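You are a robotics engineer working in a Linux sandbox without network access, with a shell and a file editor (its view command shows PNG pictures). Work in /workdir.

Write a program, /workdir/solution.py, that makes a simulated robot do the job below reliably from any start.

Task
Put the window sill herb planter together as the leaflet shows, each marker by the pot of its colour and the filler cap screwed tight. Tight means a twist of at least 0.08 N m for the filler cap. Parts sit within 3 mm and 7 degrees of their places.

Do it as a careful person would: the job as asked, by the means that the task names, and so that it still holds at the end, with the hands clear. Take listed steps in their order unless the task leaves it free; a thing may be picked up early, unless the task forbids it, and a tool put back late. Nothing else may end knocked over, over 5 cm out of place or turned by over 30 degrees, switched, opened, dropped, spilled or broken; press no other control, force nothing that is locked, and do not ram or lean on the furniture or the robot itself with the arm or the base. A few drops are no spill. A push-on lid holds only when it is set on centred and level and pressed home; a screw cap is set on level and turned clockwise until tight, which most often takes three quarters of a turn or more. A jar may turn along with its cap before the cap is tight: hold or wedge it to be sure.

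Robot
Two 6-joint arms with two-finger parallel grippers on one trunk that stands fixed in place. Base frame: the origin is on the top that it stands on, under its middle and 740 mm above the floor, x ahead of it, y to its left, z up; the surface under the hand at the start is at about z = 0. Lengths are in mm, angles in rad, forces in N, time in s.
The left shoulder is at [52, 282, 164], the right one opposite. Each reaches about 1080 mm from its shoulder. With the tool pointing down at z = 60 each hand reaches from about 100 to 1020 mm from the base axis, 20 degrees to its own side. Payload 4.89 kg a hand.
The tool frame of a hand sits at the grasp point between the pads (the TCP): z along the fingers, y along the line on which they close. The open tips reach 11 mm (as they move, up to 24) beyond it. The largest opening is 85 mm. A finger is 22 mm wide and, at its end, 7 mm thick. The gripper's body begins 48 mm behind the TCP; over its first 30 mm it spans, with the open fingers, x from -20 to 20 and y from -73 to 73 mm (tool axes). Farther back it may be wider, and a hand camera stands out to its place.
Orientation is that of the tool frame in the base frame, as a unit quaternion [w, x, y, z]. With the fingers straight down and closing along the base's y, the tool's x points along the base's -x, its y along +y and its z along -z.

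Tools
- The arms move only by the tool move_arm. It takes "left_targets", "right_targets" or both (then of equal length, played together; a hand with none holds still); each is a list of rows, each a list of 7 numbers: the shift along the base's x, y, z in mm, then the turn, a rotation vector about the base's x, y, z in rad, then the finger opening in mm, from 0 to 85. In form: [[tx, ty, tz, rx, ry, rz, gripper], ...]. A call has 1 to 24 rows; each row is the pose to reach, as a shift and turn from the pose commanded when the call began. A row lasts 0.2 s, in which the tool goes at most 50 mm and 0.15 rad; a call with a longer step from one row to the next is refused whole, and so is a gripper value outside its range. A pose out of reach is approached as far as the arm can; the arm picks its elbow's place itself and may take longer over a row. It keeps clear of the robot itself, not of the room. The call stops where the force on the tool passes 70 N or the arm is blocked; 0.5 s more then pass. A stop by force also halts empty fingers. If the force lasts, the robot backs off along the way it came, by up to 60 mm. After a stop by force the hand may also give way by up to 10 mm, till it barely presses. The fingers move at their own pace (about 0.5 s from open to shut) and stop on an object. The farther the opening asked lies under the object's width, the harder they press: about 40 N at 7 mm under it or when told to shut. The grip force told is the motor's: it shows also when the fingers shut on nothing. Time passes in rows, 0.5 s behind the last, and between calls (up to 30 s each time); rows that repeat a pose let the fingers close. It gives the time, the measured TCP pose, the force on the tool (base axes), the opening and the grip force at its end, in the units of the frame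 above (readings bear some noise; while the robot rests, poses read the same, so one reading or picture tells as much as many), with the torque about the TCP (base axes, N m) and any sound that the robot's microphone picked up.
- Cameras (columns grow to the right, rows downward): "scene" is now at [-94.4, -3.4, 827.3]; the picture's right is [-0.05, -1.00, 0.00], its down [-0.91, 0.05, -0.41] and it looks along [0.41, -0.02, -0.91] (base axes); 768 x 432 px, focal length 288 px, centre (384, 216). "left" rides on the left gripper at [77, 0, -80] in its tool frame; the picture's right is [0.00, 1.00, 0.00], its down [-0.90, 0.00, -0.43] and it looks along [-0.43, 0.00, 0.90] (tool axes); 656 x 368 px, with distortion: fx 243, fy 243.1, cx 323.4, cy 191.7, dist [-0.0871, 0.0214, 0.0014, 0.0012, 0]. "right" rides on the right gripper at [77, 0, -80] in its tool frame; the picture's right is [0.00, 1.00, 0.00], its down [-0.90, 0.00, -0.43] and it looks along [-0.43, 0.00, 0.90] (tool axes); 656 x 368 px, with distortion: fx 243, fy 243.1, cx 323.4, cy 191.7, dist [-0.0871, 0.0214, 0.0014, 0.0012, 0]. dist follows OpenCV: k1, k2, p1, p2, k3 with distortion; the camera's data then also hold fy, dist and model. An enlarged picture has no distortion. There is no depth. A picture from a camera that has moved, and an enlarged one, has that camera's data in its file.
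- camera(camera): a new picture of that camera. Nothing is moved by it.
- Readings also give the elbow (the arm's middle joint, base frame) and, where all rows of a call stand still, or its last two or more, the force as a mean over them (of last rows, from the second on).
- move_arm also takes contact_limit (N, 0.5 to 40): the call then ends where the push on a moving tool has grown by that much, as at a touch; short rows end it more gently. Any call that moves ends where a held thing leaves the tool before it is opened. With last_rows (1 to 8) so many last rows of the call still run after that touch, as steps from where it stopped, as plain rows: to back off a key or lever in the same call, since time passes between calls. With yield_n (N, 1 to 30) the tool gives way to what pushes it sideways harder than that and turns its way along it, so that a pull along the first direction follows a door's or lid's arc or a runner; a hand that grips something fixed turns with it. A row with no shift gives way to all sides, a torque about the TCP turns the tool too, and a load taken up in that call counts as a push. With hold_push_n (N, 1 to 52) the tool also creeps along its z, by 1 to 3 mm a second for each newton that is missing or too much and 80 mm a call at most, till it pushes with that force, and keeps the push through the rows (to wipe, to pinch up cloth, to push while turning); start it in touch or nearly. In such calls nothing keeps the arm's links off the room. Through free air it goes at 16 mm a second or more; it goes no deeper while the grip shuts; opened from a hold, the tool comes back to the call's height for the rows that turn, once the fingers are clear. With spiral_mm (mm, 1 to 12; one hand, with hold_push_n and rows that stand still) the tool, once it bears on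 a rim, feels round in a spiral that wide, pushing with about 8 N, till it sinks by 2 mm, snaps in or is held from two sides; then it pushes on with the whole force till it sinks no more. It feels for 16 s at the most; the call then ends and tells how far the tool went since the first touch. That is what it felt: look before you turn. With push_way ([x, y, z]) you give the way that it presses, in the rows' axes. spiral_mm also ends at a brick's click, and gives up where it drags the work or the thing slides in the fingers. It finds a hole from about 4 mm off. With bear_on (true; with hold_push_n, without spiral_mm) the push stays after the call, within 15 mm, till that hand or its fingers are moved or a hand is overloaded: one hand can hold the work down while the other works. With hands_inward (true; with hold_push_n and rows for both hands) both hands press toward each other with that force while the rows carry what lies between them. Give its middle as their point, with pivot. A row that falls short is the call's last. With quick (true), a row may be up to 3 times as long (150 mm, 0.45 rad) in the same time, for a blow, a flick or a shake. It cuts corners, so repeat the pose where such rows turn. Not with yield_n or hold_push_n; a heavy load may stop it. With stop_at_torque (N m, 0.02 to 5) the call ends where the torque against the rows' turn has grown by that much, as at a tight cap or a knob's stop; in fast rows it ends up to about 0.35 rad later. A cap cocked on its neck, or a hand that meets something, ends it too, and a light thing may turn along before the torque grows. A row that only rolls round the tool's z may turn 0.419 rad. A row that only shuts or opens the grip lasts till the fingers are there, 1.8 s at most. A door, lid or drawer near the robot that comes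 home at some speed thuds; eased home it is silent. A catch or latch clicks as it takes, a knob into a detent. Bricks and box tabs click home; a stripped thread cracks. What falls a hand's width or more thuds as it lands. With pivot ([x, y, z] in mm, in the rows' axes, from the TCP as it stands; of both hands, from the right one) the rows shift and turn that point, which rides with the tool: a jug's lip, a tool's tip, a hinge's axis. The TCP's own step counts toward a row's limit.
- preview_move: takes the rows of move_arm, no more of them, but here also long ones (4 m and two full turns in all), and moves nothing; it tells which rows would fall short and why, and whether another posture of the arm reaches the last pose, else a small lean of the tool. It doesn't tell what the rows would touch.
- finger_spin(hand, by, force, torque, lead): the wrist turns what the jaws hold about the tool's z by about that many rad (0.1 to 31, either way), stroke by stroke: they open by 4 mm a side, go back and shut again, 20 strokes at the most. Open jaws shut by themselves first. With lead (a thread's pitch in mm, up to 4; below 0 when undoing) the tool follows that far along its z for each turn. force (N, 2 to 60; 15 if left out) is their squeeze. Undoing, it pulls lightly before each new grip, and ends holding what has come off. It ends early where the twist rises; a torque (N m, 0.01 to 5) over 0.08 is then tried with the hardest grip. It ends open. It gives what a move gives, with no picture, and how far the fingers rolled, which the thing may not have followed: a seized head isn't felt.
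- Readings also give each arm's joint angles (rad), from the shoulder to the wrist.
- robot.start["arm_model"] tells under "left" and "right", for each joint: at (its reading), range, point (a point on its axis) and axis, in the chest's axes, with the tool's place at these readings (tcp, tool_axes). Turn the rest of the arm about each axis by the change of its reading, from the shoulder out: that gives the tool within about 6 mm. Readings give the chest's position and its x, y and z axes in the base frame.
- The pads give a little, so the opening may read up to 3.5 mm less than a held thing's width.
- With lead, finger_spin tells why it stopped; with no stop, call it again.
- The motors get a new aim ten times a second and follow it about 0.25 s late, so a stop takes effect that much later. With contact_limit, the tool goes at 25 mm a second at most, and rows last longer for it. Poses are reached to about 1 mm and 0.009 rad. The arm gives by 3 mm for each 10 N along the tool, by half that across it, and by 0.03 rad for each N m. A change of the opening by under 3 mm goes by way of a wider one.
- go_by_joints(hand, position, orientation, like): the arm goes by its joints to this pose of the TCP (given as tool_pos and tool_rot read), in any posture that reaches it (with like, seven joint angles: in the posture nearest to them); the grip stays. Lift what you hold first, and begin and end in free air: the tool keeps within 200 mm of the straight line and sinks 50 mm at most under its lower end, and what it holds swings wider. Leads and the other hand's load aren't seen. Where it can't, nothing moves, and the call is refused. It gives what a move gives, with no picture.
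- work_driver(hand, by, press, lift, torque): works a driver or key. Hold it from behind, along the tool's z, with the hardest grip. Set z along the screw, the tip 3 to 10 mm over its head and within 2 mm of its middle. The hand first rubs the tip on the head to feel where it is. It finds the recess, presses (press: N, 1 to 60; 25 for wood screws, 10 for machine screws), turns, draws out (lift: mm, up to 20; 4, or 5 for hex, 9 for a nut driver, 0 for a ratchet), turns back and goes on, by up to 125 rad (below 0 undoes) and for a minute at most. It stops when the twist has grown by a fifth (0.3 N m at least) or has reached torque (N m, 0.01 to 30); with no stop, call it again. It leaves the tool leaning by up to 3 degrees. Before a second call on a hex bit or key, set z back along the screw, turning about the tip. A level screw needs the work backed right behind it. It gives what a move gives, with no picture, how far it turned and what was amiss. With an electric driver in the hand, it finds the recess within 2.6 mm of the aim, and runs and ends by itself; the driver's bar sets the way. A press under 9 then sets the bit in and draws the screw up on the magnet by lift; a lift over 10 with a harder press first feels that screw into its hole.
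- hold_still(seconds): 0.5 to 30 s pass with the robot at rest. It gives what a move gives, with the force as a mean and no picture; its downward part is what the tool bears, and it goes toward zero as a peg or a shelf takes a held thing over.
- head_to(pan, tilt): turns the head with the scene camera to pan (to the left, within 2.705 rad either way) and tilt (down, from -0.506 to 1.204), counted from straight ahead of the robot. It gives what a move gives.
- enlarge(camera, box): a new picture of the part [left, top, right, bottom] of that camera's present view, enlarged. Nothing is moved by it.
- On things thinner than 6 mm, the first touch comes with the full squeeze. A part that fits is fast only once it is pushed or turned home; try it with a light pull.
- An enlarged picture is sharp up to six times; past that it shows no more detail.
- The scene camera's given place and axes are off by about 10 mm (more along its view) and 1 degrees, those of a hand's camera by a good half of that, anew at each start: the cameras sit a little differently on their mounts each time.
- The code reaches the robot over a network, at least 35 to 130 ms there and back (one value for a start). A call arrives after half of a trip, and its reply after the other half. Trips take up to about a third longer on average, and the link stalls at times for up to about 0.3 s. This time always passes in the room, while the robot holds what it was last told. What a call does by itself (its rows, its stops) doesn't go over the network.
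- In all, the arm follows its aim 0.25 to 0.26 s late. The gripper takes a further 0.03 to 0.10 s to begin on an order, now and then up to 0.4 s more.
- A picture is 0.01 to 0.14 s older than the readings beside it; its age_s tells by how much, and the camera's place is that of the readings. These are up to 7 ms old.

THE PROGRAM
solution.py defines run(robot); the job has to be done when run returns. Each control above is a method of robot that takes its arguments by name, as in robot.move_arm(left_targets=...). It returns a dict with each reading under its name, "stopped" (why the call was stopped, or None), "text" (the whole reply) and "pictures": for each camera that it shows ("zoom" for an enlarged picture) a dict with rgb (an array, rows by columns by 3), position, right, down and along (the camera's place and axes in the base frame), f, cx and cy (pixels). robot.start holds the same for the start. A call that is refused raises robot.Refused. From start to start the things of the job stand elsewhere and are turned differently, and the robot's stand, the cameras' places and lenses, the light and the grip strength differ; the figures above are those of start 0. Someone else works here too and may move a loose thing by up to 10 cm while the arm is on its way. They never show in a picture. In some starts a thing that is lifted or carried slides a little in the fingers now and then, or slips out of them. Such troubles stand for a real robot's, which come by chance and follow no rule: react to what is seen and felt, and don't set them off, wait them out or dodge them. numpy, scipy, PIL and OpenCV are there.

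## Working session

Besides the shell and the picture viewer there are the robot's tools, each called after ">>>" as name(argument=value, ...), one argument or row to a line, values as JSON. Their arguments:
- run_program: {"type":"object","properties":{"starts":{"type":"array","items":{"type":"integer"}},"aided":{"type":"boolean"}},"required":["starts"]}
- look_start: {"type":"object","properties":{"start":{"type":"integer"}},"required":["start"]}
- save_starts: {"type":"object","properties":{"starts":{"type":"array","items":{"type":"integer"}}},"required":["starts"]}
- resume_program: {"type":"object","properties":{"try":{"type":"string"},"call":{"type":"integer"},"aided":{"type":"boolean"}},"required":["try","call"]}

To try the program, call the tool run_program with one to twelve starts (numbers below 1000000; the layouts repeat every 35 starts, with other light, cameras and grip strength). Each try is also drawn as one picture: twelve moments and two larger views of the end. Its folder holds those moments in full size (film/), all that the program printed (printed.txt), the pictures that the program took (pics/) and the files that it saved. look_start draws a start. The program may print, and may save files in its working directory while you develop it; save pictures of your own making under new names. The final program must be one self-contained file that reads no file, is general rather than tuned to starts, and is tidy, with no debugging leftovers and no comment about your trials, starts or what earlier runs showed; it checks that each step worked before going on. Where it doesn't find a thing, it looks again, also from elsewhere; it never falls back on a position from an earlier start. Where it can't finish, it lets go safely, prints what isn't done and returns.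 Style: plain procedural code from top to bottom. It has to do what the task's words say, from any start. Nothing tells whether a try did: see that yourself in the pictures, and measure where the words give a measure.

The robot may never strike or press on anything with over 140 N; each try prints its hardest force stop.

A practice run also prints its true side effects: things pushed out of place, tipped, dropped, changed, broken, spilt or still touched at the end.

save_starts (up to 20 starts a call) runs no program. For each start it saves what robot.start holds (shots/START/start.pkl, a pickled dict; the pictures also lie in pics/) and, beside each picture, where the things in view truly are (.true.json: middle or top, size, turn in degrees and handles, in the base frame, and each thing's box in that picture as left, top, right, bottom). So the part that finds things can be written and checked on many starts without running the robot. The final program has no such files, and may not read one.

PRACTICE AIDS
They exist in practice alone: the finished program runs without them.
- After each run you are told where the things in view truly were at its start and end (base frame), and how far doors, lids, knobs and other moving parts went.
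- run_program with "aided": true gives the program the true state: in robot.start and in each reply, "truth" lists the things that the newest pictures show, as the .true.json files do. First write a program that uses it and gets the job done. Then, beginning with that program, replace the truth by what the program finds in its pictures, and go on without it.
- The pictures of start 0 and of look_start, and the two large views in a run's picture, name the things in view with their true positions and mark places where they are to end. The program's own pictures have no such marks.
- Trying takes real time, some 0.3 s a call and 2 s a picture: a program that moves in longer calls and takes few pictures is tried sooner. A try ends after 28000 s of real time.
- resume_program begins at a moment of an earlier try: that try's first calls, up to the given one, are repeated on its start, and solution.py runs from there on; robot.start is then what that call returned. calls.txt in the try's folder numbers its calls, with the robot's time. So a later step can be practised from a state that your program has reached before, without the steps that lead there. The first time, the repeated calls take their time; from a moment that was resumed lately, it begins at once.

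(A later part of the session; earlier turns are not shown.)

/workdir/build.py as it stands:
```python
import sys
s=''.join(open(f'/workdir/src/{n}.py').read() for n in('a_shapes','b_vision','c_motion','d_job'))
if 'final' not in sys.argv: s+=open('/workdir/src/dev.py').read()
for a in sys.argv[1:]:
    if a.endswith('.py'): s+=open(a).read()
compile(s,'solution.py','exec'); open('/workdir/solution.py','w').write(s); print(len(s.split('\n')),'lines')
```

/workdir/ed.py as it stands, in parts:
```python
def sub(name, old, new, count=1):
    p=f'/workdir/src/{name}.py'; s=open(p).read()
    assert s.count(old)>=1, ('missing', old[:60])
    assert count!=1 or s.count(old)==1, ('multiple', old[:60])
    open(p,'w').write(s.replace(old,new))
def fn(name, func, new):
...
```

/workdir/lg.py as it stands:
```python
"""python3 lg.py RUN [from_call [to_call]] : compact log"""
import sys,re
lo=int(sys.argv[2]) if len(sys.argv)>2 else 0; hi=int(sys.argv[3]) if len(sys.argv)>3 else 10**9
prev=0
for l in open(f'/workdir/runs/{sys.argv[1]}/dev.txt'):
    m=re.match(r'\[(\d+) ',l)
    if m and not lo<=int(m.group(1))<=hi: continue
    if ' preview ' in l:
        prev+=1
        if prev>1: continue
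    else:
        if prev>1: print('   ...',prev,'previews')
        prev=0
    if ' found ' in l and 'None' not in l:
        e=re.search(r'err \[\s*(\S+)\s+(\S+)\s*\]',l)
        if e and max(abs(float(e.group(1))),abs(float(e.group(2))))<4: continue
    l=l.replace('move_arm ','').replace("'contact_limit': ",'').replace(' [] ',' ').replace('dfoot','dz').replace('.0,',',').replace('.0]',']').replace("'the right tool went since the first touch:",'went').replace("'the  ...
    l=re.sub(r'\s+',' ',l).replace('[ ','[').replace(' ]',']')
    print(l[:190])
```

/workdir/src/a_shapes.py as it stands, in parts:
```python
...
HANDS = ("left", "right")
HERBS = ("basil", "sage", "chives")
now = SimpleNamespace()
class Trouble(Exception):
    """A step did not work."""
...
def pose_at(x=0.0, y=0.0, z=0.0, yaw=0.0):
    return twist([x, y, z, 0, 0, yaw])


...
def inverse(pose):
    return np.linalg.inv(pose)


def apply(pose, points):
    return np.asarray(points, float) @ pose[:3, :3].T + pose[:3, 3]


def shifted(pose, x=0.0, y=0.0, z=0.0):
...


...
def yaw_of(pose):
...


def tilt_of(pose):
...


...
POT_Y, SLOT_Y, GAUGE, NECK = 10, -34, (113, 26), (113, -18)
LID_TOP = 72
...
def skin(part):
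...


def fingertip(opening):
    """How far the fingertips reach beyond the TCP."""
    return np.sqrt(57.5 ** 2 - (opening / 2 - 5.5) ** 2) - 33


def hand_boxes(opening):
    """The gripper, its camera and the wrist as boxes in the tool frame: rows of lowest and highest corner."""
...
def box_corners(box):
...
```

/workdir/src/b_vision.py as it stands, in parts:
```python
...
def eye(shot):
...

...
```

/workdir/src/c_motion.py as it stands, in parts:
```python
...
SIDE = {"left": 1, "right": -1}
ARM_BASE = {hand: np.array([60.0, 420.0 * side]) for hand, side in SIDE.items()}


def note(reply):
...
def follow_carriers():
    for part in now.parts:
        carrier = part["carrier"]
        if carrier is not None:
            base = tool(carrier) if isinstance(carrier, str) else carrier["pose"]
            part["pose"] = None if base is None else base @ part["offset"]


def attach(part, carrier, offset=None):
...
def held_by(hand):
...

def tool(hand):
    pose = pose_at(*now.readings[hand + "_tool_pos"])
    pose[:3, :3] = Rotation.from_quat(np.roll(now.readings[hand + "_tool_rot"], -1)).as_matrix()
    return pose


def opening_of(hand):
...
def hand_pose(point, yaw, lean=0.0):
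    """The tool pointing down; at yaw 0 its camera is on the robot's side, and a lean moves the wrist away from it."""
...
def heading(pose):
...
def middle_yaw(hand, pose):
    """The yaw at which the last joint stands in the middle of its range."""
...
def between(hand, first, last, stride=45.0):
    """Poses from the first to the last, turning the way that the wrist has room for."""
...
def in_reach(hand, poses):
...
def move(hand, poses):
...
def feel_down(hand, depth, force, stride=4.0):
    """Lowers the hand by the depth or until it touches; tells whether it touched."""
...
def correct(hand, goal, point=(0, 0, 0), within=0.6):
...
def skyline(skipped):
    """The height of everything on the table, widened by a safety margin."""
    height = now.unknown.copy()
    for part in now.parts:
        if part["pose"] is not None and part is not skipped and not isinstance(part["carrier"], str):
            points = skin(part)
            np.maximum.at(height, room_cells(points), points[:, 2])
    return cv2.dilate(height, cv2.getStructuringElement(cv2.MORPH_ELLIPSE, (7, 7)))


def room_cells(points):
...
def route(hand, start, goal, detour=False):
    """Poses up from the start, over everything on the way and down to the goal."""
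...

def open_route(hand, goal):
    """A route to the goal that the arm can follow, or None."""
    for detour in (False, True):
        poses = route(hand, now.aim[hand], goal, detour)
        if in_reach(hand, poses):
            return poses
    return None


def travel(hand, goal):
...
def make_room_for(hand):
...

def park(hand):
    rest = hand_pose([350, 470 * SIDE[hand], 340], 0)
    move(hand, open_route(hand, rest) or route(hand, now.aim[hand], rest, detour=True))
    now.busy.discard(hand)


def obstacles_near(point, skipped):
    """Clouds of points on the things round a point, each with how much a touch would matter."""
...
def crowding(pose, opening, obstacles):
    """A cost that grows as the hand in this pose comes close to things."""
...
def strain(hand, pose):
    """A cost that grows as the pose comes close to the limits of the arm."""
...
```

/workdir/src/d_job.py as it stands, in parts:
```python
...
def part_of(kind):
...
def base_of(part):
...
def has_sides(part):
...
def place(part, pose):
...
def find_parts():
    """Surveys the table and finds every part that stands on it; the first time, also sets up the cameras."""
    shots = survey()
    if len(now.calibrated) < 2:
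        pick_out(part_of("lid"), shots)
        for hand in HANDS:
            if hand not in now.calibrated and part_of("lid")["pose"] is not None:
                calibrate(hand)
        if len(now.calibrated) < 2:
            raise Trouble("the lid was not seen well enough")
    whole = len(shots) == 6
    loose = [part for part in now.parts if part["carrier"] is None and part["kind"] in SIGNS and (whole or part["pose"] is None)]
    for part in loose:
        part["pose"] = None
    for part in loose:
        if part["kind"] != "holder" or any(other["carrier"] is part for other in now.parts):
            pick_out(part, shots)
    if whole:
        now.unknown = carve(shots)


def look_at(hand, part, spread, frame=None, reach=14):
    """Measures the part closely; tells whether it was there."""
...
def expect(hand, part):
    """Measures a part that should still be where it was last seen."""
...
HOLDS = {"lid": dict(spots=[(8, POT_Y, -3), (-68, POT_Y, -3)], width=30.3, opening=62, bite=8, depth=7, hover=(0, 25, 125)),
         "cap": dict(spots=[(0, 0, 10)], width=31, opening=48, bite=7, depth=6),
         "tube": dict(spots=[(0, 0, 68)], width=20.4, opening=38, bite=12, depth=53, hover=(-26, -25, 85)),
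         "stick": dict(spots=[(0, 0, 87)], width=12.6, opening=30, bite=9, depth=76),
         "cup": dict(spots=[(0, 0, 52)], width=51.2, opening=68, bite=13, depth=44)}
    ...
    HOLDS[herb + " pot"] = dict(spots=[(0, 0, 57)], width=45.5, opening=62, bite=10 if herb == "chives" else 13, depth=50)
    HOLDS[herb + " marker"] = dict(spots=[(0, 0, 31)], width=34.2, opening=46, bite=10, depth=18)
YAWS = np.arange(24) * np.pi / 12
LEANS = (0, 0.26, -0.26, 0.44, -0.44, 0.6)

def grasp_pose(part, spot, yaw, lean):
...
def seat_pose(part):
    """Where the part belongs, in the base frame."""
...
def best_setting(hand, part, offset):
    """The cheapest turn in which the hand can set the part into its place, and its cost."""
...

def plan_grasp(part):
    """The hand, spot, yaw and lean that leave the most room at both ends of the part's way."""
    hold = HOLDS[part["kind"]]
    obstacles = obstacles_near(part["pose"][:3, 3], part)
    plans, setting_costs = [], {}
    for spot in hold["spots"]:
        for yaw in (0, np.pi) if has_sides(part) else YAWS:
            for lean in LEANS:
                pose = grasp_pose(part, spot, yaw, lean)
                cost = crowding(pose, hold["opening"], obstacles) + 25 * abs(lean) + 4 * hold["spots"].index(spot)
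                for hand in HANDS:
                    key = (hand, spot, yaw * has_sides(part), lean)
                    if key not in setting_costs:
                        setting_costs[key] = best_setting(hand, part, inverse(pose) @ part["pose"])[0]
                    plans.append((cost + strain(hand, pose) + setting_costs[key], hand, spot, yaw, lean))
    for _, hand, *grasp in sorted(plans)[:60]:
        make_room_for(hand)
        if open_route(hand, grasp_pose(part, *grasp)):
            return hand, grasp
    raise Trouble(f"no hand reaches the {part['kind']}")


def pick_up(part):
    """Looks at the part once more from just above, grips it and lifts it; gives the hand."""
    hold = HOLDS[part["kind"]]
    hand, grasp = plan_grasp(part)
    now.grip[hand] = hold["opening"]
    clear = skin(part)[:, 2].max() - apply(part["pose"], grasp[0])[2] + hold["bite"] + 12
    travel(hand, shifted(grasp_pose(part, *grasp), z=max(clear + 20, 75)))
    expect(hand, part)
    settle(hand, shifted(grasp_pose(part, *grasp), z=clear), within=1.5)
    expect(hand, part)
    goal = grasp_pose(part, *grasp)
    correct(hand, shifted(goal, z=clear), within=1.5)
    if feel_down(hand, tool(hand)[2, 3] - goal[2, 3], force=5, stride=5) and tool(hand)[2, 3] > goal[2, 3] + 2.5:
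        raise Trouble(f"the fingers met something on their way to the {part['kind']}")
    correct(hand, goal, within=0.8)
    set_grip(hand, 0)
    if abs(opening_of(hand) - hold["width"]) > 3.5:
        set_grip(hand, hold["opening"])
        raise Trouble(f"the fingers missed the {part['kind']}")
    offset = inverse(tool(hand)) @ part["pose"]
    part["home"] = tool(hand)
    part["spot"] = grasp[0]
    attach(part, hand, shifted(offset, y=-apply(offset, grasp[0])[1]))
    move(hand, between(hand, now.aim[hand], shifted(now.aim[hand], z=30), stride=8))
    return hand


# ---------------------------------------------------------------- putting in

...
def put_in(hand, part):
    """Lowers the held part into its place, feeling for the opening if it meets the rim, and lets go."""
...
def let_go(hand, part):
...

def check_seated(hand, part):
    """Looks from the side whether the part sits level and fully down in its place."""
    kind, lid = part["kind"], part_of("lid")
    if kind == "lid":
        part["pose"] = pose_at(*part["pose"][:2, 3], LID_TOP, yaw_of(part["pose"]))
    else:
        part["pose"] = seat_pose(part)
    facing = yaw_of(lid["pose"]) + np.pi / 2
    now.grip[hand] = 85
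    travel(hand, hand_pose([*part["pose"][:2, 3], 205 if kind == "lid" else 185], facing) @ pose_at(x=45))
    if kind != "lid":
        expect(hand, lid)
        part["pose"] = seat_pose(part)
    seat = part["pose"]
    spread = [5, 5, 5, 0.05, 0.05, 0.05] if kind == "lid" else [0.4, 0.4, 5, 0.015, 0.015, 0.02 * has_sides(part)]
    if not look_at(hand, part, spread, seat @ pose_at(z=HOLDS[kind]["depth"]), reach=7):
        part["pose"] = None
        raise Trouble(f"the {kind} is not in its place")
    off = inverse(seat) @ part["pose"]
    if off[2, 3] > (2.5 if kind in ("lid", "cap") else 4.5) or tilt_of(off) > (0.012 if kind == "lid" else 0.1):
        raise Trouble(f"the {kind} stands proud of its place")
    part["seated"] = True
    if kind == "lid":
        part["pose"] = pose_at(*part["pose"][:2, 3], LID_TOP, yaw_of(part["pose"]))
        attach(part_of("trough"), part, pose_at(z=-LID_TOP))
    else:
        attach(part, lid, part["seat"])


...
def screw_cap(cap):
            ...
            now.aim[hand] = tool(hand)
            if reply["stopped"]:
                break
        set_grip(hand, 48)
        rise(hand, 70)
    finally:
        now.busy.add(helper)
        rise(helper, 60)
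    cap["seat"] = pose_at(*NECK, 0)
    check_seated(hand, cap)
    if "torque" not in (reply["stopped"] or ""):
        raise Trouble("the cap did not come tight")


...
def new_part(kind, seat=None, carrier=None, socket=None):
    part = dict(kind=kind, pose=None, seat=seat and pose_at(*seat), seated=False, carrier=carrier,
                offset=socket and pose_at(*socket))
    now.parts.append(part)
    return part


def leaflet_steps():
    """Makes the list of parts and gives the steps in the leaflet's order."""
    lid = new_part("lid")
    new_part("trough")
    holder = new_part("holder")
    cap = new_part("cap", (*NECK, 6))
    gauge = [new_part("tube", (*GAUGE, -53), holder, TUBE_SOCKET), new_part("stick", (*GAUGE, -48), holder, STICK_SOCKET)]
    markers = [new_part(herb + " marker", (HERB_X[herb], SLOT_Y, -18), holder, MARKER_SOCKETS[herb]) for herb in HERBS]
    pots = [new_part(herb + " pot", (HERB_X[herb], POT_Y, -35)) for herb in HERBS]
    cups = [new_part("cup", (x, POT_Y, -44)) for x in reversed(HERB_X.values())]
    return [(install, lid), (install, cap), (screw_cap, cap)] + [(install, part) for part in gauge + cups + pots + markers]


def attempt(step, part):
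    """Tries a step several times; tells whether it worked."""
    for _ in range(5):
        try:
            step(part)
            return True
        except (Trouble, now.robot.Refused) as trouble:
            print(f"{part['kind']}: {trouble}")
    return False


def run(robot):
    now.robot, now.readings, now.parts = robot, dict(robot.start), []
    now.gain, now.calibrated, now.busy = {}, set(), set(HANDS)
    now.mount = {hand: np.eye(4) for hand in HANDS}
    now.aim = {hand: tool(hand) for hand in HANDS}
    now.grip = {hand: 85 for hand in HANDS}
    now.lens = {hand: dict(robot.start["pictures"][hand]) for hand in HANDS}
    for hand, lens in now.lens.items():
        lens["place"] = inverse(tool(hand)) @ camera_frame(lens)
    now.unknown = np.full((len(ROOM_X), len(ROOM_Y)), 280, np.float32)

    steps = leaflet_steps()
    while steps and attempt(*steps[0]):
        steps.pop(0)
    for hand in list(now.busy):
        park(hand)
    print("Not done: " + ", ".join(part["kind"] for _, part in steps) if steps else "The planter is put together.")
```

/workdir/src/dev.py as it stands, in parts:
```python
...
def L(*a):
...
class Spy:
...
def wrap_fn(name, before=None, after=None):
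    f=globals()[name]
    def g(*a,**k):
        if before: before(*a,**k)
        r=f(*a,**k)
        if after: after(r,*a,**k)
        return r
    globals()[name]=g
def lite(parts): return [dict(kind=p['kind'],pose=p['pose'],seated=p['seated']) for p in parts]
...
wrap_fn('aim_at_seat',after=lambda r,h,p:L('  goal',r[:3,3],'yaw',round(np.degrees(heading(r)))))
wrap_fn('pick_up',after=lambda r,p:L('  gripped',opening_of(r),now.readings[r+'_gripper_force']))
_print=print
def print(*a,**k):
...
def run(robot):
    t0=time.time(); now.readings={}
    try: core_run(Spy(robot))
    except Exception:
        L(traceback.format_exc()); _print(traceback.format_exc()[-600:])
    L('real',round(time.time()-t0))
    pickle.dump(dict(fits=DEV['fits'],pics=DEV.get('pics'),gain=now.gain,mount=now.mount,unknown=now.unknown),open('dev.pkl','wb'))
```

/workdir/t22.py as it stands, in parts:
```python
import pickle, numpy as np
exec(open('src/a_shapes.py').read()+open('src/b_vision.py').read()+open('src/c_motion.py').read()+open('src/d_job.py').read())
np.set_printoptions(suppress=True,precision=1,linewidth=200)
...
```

```bash
cd /workdir; cut -c1-260 runs/019_start15/dev.txt | sed 's/^\[[0-9]* [0-9]*s\]//'
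```

```text
 == r 124 th -0.58
 -1.00  b b b b # o b b b 
 -0.80  b b b b # o b b b 
 -0.60  b b b b o o b b b  row 9, 10 (row 9: the arm would meet the robot's body; short by 6.0 mm and 0.052 rad; another posture of the arm reaches the last pose)
 -0.44  b b b b b b b b b  row 9, 10 (row 9: the arm would meet the robot's body; short by 19.0 mm and 0.175 rad; no clear posture reaches the last pose from here; it does with the tool turned by [0.192, -0.122, -0.105] rad about the base axes)
  0.26  b b b b b b b b b  row 6, 7, 8, 9, 10 (row 6: the arm would meet the robot's body; short by 23.0 mm and 0.052 rad; no clear posture reaches the last pose from here; it does with the tool turned by [0.279, 0.436, 0.0] rad about the base axes)
  0.44  b b b b b b b b b  row 7, 8, 9, 10 (row 7: the arm would meet the robot's body; short by 35.0 mm and 0.087 rad; no clear posture reaches the last pose from here; it does with the tool turned by [-0.035, 0.244, 0.087] rad about the base axes)
  0.60  b b b b o o b b b  row 8, 9, 10 (row 8: the arm would meet the robot's body; short by 38.0 mm and 0.07 rad; another posture of the arm reaches the last pose)
  0.80  b b b b # o b b b 
  1.00  b b b b # o b b b 
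  1.20  b b b b # o b b b 
 == r 105 th -0.9
 -1.00  b . b b b b b b b 
 -0.80  . b b b b b b b b 
 -0.60  b b b b b b b b b 
 -0.44  . b b b b b b b b 
  0.26  b b b b b b b b b 
  0.44  b b b b b b b b b 
  0.60  b b b b b b b b b 
  0.80  b b b b b b b b b 
  1.00  b b b b b b b b b 
  1.20  b b b b b b b b b 
 == r 150 th -0.58
 -1.00  # # # # # # # b o 
 -0.80  # # # # # # o o o 
 -0.60  # # # # # # o o b 
 -0.44  b # # # # o o b b 
  0.26  b b b b b b b b b 
  0.44  b # # # # o b b b 
  0.60  # # # # # # o b b 
  0.80  # # # # # # o o b 
  1.00  # # # # # # # o o 
  1.20  # # # # # # # o o 
 == r 185 th -0.58
 -1.00  # # # # # # # . b 
 -0.80  # # # # # # # o o 
 -0.60  # # # # # # # o o 
 -0.44  # # # # # # # o o 
  0.26  b # # # # # b b b 
  0.44  # # # # # # # b b 
  0.60  # # # # # # # # b 
  0.80  # # # # # # # # o 
  1.00  # # # # # # # # o 
  1.20  # # # # # # # # # 
 real 97
```

```bash
cd /workdir; python3 lg.py 018_start12 283 312; echo; python3 lg.py 018_start14 15 62 | grep -v found; echo;  python3 lg.py 018_start10 128 150; python3 lg.py 018_start10 315 330
```

```text
[284 477s] look l lid OK [0.99] moved [-0.1 -0.2 0.] err [-0. -0.5] dz -0.0 dyaw -0.3 tilt 0.0/0 true [385, 14, 72] # 73 
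[285 477s] look l chives pot OK [0.87] moved [-0.3 0. -1.9] err [0.6 -0.2] dz -1.0 tilt 0.4/0 true [395, -32, 90] # 74 
[285 477s] INSTALL basil marker 
[286 482s] plan basil marker [422.8 -287.2 10.] right (0, 0, 31) yaw 0 lean 0 
[288 485s] look r basil marker OK [0.95] moved [1.2 0.3 -0.] err [1. 1.1] dz 0.0 dyaw -0.5 tilt 0.0/0 true [423, -288, 30] # 75 
[290 486s] look r basil marker OK [0.92] moved [-0.3 -0.8 -0.] err [0.7 0.3] dz 0.0 dyaw -0.5 tilt 0.0/0 true [423, -288, 30] # 76 
[291 486s] r {5} [422.7 -285. 62.5] w 45.7 F [-0.7, -1.1, 0.3] TOUCH 
[291 488s] SAY basil marker: the fingers met something on their way to the basil marker 
[291 488s] INSTALL basil marker 
[291 488s] plan basil marker [423.7 -287.7 10.] right (0, 0, 31) yaw 0 lean 0 
[293 490s] look r basil marker OK [0.92] moved [0.1 0.1 -0.] err [0.8 0.4] dz 0.0 dyaw -0.8 tilt 0.0/0 true [423, -288, 30] # 77 
[296 492s] look r basil marker OK [0.93] moved [-0.1 -0.3 -0.] err [0.7 0.2] dz 0.0 dyaw -0.9 tilt 0.0/0 true [423, -288, 30] # 78 
[298 493s] r {5} [424.4 -287.4 53.4] w 45.9 F [-0.3, 0.9, 1.1] 
[300 498s] gripped 34.2 20.5 
[302 502s] hold basil marker [0.89] w 34.2 moved [0.5 -0.1 -0.] err [0.6 -0.4] dz -0.2 dyaw -0.5 tilt 1.0/0 true [345, 118, 123] # 79 
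[303 502s] look r lid OK [0.92] moved [-0.3 0.7 0.] err [-0.3 0.2] dz -0.0 dyaw -0.5 tilt 0.0/0 true [385, 14, 72] # 80 
[303 502s] goal [348.9 119.5 97.4] yaw 1 
[306 504s] r {4} [349.1 120.2 119.] w 34.2 F [0.2, 0.2, 0.2] 
[310 508s] r {4} [348.9 119.3 114.5] w 34.2 F [-0.3, 0.4, -0.9] TOUCH 
[311 509s] r {9} [349.4 119.1 97.5] w 34.2 F [-0.2, 0.2, 0.7] TOUCH 

[22 41s] mount left 0.08 [-2.7 -12.6 -4.] [8.7 -2.1 -4.] lid [246.9 7.7] 90.43 
[29 56s] mount right 0.95 [-2.5 6.8 -1.5] [2.1 -12.8 5.2] lid [259.8 0.2] 90.2 
[29 56s] SAY lid: the lid was not seen well enough 
[29 56s] INSTALL lid 
[50 95s] mount left 0.93 [-9. -2.3 1.2] [5.1 -1.7 -2.6] lid [259.6 1.7] 90.36 
[51 108s] plan lid [260.2 0. 13.] right (8, 10, -3) yaw 0 lean 0 
[54 114s] look r lid OK [0.98] moved [-0.5 0.1 -0.] err [-0.3 -0.8] dz -0.0 dyaw 0.2 tilt 0.0/0 true [260, 1, 13] # 21 
[56 116s] look r lid OK [0.93] moved [-0.2 -0.1 -0.] err [-0.5 -1.] dz -0.0 dyaw 0.2 tilt 0.0/0 true [260, 1, 13] # 22 
[57 116s] r {5} [250.3 8.1 26.4] w 62.0 F [-0.3, -0.3, 0] 
[60 122s] gripped 30.3 38.8 

[128 262s] look r lid OK [0.93] moved [-0.4 -0.3 0.] err [-0.4 -1.1] dz -0.0 dyaw -0.2 tilt 0.0/0 true [384, -35, 72] # 36 
[128 262s] goal [415.1 -147.1 126.6] yaw 3 
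[131 264s] r {4} [415. -145.3 205.9] w 12.6 F [0.6, 0.1, 1.3] 
[135 268s] r {4} [414.6 -146.4 201.5] w 12.6 F [-0.1, -0.5, 0.6] TOUCH 
[136 270s] r {9} [414.8 -146.6 201.5] w 12.6 F [0.3, -0.4, 1.3] TOUCH 
[137 271s] r {spiral} [411.7 -144.4 124.9] w 12.6 F [1.2, -0.9, 1.8] [went [-3.2, 2.1, -76.4]', 'stopped in row 3 (right hand): it sank and bears again, or is held from two sides; the comman
[141 293s] look r lid OK [0.96] moved [-0.2 0.5 0.] err [0.4 -0.6] dz -0.0 dyaw 0.5 tilt 0.0/0 true [383, -35, 72] # 37 
[142 293s] look r stick OK [0.96] moved [0.7 0.4 -1.7] err [1.1 -0.4] dz -1.8 tilt 0.7/0 true [413, -146, 72] # 38 
[142 293s] INSTALL cup 
[143 297s] plan cup [335. 348.4 0.] left (0, 0, 52) yaw 15 lean 0 
[145 300s] look l cup OK [0.87] moved [0.2 0.3 -0.] err [-0.8 -0.3] dz -0.0 tilt 0.0/0 true [336, 349, 30] # 39 
[148 302s] look l cup FAIL [0] moved [0. 0. 0.] err [47.2 -19.3] dz -0.0 tilt 0.0/0 true [288, 368, 30] # 40 
[148 302s] SAY cup: the cup is no longer where it was seen 
[148 302s] INSTALL cup 
[315 537s] look r lid OK [0.87] moved [1.1 -0.6 -0.] err [0.5 -0.8] dz -0.0 dyaw 0.5 tilt 0.0/0 true [383, -35, 72] # 86 
[315 537s] goal [344.9 69. 98.4] yaw 3 
[318 539s] r {4} [345.3 68.8 117.6] w 33.8 F [0.5, 0.8, -0.3] 
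[320 541s] r {4} [345.6 69.6 115.8] w 33.8 F [0.6, -1.1, 0.2] TOUCH 
[321 542s] r {9} [345.5 69.7 115.7] w 33.8 F [0.1, -0.2, 1.3] TOUCH 
[322 544s] r {spiral} [338.8 66.9 98.3] w 33.8 F [-0.5, -8, 7.7] [went [-6.3, -2.4, -0.3]'] 
[326 566s] look r lid OK [0.8] moved [-2.9 -1.5 -0.] err [-0.3 -0.3] dz -0.0 dyaw 0.3 tilt 0.0/0 true [381, -37, 72] # 87 
[327 566s] look r basil marker OK [0.93] moved [0.2 0.1 0.2] err [-0.3 -1.] dz 0.2 dyaw -0.1 tilt 0.6/0 true [339, 67, 74] # 88 
[327 566s] INSTALL sage marker 
[327 566s] plan sage marker [403.7 -374.5 10.] right (0, 0, 31) yaw 0 lean 0 
[329 570s] look r sage marker OK [0.95] moved [0.5 -1.1 0.] err [0.2 -0.6] dz 0.0 dyaw 0.3 tilt 0.0/0 true [404, -375, 30] # 89 
```

```bash
cd /workdir; cp -r src src_018; cat > p1.py <<'EOF'
from ed import *
C,D='src/c_motion.py','src/d_job.py'
sub(C,'''ARM_BASE = {hand: np.array([60.0, 420.0 * side]) for hand, side in SIDE.items()}
''','''ARM_BASE = {hand: np.array([60.0, 420.0 * side]) for hand, side in SIDE.items()}
MAST = np.array([10.0, 0.0])
''')
fn(C,'route','''def route(hand, goal, stops=()):
    """Poses up from where the hand is, over everything on the way, past the stops and down to the goal."""
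    start, load = now.aim[hand], held_by(hand)
    bulk = [box_corners(box) for box in hand_boxes(opening_of(hand) if load else now.grip[hand])]
    bulk = np.vstack(bulk + ([apply(load["offset"], own_skin(load)[::3])] if load else []))
    stops = [shifted(stop, z=-stop[2, 3]) for stop in (start, *stops, goal)]
    across = [pose for first, last in zip(stops, stops[1:]) for pose in between(hand, first, last)]
    swept = np.array([apply(pose, bulk) for pose in stops[:1] + across])
    level = max((np.maximum(skyline(load)[room_cells(swept)], 115) + 20 - swept[..., 2]).max(), goal[2, 3])
    up = between(hand, start, shifted(stops[0], z=level)) if start[2, 3] < level - 1 else []
    heights = np.linspace(max(start[2, 3], level), level, len(across) + 1)[1:]
    corners = [start] + up + [shifted(pose, z=z) for pose, z in zip(across, heights)] + [goal]
    return [pose for first, last in zip(corners, corners[1:]) for pose in between(hand, first, last, stride=48)]


def intrusion(hand, poses, part, offset):
    """How deeply a part, held with this offset, cuts into the room that the mast and the arms need."""
    load, depth = apply(offset, own_skin(part)[::5]), 0.0
    for pose in poses:
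        pan = middle_yaw(hand, pose)
        own_shoulder = ARM_BASE[hand] + 138 * SIDE[hand] * np.array([np.sin(pan), -np.cos(pan)])
        posts = np.array([MAST, own_shoulder, [60, -282 * SIDE[hand]], *ARM_BASE.values()])
        depth += max(85 - np.linalg.norm(apply(pose, load)[:, None, :2] - posts, axis=2).min(), 0)
    return depth''')
fn(C,'open_route','''def open_route(hand, goal):
    """A route to the goal that the arm can follow, or None; a long load is turned where it has room."""
    detour = [hand_pose([350, 130 * SIDE[hand], 0], heading(goal))]
    turn_in_the_middle = [hand_pose([330, 0, 0], heading(pose)) for pose in (now.aim[hand], goal)]
    routes = (route(hand, goal, stops) for stops in ([], detour, turn_in_the_middle))
    load = held_by(hand)
    if load is not None and load["kind"] == "lid":
        routes = sorted(routes, key=lambda poses: intrusion(hand, poses, load, load["offset"]))
    return next((poses for poses in routes if in_reach(hand, poses)), None)''')
fn(C,'park','''def park(hand):
    rest = hand_pose([350, 470 * SIDE[hand], 340], 0)
    move(hand, open_route(hand, rest) or route(hand, rest))
    now.busy.discard(hand)''')
sub('src/a_shapes.py','''def fingertip(opening):''','''def own_skin(part):
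    return skin(dict(part, pose=np.eye(4)))


def fingertip(opening):''')
sub(D,'''        for hand in HANDS:
            if hand not in now.calibrated and''','''        for hand in HANDS * 2:
            if hand not in now.calibrated and''')
sub(D,"LEANS = (0, 0.26, -0.26, 0.44, -0.44, 0.6)","LEANS = (0, 0.26, -0.26, 0.44, -0.44, 0.6, 0.8)")
sub(D,"width=34.2, opening=46","width=34.2, opening=43")
fn(D,'plan_grasp','''def plan_grasp(part):
    """The hand, spot, yaw and lean that leave the most room at both ends of the part's way."""
    hold = HOLDS[part["kind"]]
    obstacles = obstacles_near(part["pose"][:3, 3], part)
    x, y = min((part["pose"][:2, 3] - base for base in ARM_BASE.values()), key=np.linalg.norm)
    plans, setting_costs = [], {}
    for spot in hold["spots"]:
        for yaw in (0, np.pi) if has_sides(part) else YAWS + np.arctan2(y, x):
            for lean in LEANS:
                pose = grasp_pose(part, spot, yaw, lean)
                offset = inverse(pose) @ part["pose"]
                cost = crowding(pose, hold["opening"], obstacles) + 25 * abs(lean) + 4 * hold["spots"].index(spot)
                for hand in HANDS:
                    key = (hand, spot, yaw * has_sides(part), lean)
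                    if key not in setting_costs:
                        setting_costs[key] = best_setting(hand, part, offset)[0]
                        setting_costs[key] += intrusion(hand, [pose], part, offset) if part["kind"] == "lid" else 0
                    plans.append((cost + strain(hand, pose) + setting_costs[key], hand, spot, yaw, lean))
    for _, hand, *grasp in sorted(plans)[:60]:
        make_room_for(hand)
        now.grip[hand] = hold["opening"]
        if open_route(hand, grasp_pose(part, *grasp)):
            return hand, grasp
    raise Trouble(f"no hand reaches the {part['kind']}")''')
sub(D,'''    hand, grasp = plan_grasp(part)
    now.grip[hand] = hold["opening"]
''','''    hand, grasp = plan_grasp(part)
''')
sub(D,"correct(hand, shifted(goal, z=clear), within=1.5)","correct(hand, shifted(goal, z=clear), within=0.8)")
sub(D,'''    part["home"] = tool(hand)
    part["spot"] = grasp[0]
''','''    part.update(hand=hand, home=tool(hand), spot=grasp[0], seated=False)
''')
fn(D,'check_seated','''def sits_in_place(part):
    """Looks from up to three sides whether the part sits level and fully down in its place.

    If it does not, the part keeps the pose in which it was seen, or None."""
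    kind, hand, lid = part["kind"], part["hand"], part_of("lid")
    attach(part, None)
    if kind == "lid":
        rest = seat_pose(part) if part["pose"] is None else part["pose"]
        rest, spread = pose_at(*rest[:2, 3], LID_TOP, yaw_of(rest)), [5, 5, 5, 0.05, 0.05, 0.05]
    else:
        rest, spread = seat_pose(part), [0.4, 0.4, 5, 0.015, 0.015, 0.02 * has_sides(part)]
    seen, now.grip[hand] = None, 85
    for swing in (0, 0.6, -0.6):
        place(part, rest)
        facing = yaw_of(lid["pose"]) + np.pi / 2 + swing
        travel(hand, hand_pose([*rest[:2, 3], 205 if kind == "lid" else 185], facing) @ pose_at(x=45))
        if kind != "lid":
            expect(hand, lid)
            rest = part["pose"] = seat_pose(part)
        if look_at(hand, part, spread, rest @ pose_at(z=HOLDS[kind]["depth"]), reach=7):
            seen, off = part["pose"], inverse(rest) @ part["pose"]
            if off[2, 3] < (2.5 if kind in ("lid", "cap") else 4.5) and tilt_of(off) < (0.012 if kind == "lid" else 0.1):
                mark_seated(part)
                return True
    part["seated"] = False
    place(part, seen)
    return False


def mark_seated(part):
    part["seated"] = True
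    if part["kind"] == "lid":
        part["pose"] = pose_at(*part["pose"][:2, 3], LID_TOP, yaw_of(part["pose"]))
        attach(part_of("trough"), part, pose_at(z=-LID_TOP))
    else:
        attach(part, part_of("lid"), part["seat"])''')
fn(D,'install','''def locate(part):
    if part["pose"] is None:
        find_parts()
    if part["pose"] is None:
        raise Trouble(f"the {part['kind']} was not found")


def install(part):
    """Brings the part into its place, from wherever an earlier attempt has left it."""
    locate(base_of(part))
    if not in_hand(part):
        if part["hand"] is not None and sits_in_place(part):
            return
        locate(part)
        pick_up(part)
    put_in(part["hand"], part)
    if not sits_in_place(part):
        raise Trouble(f"the {part['kind']} does not sit in its place")''')
sub(D,'''stride=8))
    return hand


# ---------------------------------------------------------------- putting in''','''stride=8))


# ---------------------------------------------------------------- putting in''')
sub(D,"grips it and lifts it; gives the hand.","grips it and lifts it.")
sub(C,'''def tool(hand):''','''def in_hand(part):
    return isinstance(part["carrier"], str)


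def tool(hand):''')
sub(C,'''base = tool(carrier) if isinstance(carrier, str) else''','''base = tool(carrier) if in_hand(part) else''')
sub(C,'''and not isinstance(part["carrier"], str):''','''and not in_hand(part):''')
sub(D,'''    cap["seat"] = pose_at(*NECK, 0)
    check_seated(hand, cap)
    if "torque" not in (reply["stopped"] or ""):
        raise Trouble("the cap did not come tight")''','''    cap.update(hand=hand, seat=pose_at(*NECK, 0))
    if not sits_in_place(cap) or "torque" not in (reply["stopped"] or ""):
        raise Trouble("the cap did not come tight")''')
sub(D,'''    facing = yaw_of(lid["pose"]) + np.pi / 2
    now.grip[helper] = 0''','''    locate(lid)
    facing = yaw_of(lid["pose"]) + np.pi / 2
    now.grip[helper] = 0''')
sub(D,'''seated=False, carrier=carrier,
                offset=''','''seated=False, hand=None, carrier=carrier,
                offset=''')
sub(D,'''MARKER_SOCKETS[herb]) for herb in HERBS]''','''MARKER_SOCKETS[herb])
               for herb in ("chives", "sage", "basil")]''')
sub(D,'''def run(robot):''','''def clear_hand(hand):
    """Puts back what the hand still holds and moves it out of the way."""
    part = held_by(hand)
    try:
        if part is not None:
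            travel(hand, shifted(part["home"], z=50))
            feel_down(hand, 55, force=5)
            let_go(hand, part)
        park(hand)
    except (Trouble, now.robot.Refused) as trouble:
        print(f"The {hand} hand is not clear: {trouble}")


def run(robot):''')
sub(D,'''    for hand in list(now.busy):
        park(hand)
    print("Not done: " + ", ".join(part["kind"] for _, part in steps) if steps else "The planter is put together.")''','''    for hand in sorted(HANDS, key=lambda hand: hand not in now.busy):
        clear_hand(hand)
    for step, part in steps:
        print(f"Not done: {step.__name__.replace('_', ' ')}" + (f" the {part['kind']}" if step is install else ""))
    if not steps:
        print("The planter is put together.")''')
sub(D,"for _ in range(5):\n        try:\n            step(part)","for _ in range(6):\n        try:\n            step(part)")
sub('src/dev.py',"after=lambda r,p:L('  gripped',opening_of(r),now.readings[r+'_gripper_force'])","after=lambda r,p:L('  gripped',opening_of(p['hand']),now.readings[p['hand']+'_gripper_force'])")
sub('src/dev.py',"gain=now.gain,mount=now.mount,unknown=now.unknown","gain=getattr(now,'gain',0),mount=getattr(now,'mount',0),unknown=now.unknown")
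sub('src/dev.py',"    globals()[name]=g","    g.__name__=name; globals()[name]=g")
EOF
python3 p1.py && python3 build.py; cat ed.py
```

```text
def sub(name, old, new, count=1):
    p=f'/workdir/src/{name}.py'; s=open(p).read()
    assert s.count(old)>=1, ('missing', old[:60])
    assert count!=1 or s.count(old)==1, ('multiple', old[:60])
    open(p,'w').write(s.replace(old,new))
def fn(name, func, new):
    import re
    p=f'/workdir/src/{name}.py'; s=open(p).read()
    m=re.search(r'^def '+func+r'\(.*?(?=^\S|\Z)', s[:], re.S|re.M) 
    start=s.index('def '+func+'('); rest=s[start:]; lines=rest.split('\n'); k=1
    while k<len(lines) and (lines[k]=='' or lines[k][0]==' '): k+=1
    while lines[k-1]=='': k-=1
    end=start+len('\n'.join(lines[:k]))
    open(p,'w').write(s[:start]+new.strip('\n')+s[end:])Traceback (most recent call last):
  File "/workdir/p1.py", line 3, in <module>
    sub(C,'''ARM_BASE = {hand: np.array([60.0, 420.0 * side]) for hand, side in SIDE.items()}
    ~~~^^^^^^^^^^^^^^^^^^^^^^^^^^^^^^^^^^^^^^^^^^^^^^^^^^^^^^^^^^^^^^^^^^^^^^^^^^^^^^^^^^^^^^
    ''','''ARM_BASE = {hand: np.array([60.0, 420.0 * side]) for hand, side in SIDE.items()}
    ^^^^^^^^^^^^^^^^^^^^^^^^^^^^^^^^^^^^^^^^^^^^^^^^^^^^^^^^^^^^^^^^^^^^^^^^^^^^^^^^^^^^^^^
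    MAST = np.array([10.0, 0.0])
    ^^^^^^^^^^^^^^^^^^^^^^^^^^^^
    ''')
    ^^^^
  File "/workdir/ed.py", line 2, in sub
    p=f'/workdir/src/{name}.py'; s=open(p).read()
                                   ~~~~^^^
FileNotFoundError: [Errno 2] No such file or directory: '/workdir/src/src/c_motion.py.py'
```

```bash
cd /workdir; sed -i "s#^C,D=.*#C,D='c_motion','d_job'#; s#'src/a_shapes.py'#'a_shapes'#; s#'src/dev.py'#'dev'#g" p1.py; sed -i 's/if part\["hand"\] is not None and sits_in_place(part):/if part["pose"] is None and part["hand"] is not None and sits_in_place(part):/' p1.py; cat >> p1.py <<'EOF'
sub(D,'''        part["pose"] = None
        raise Trouble(f"the {part['kind']} is no longer where it was seen")''','''        place(part["carrier"] or part, None)
        raise Trouble(f"the {part['kind']} is no longer where it was seen")''')
EOF
python3 p1.py && python3 build.py
```

```text
1345 lines
```

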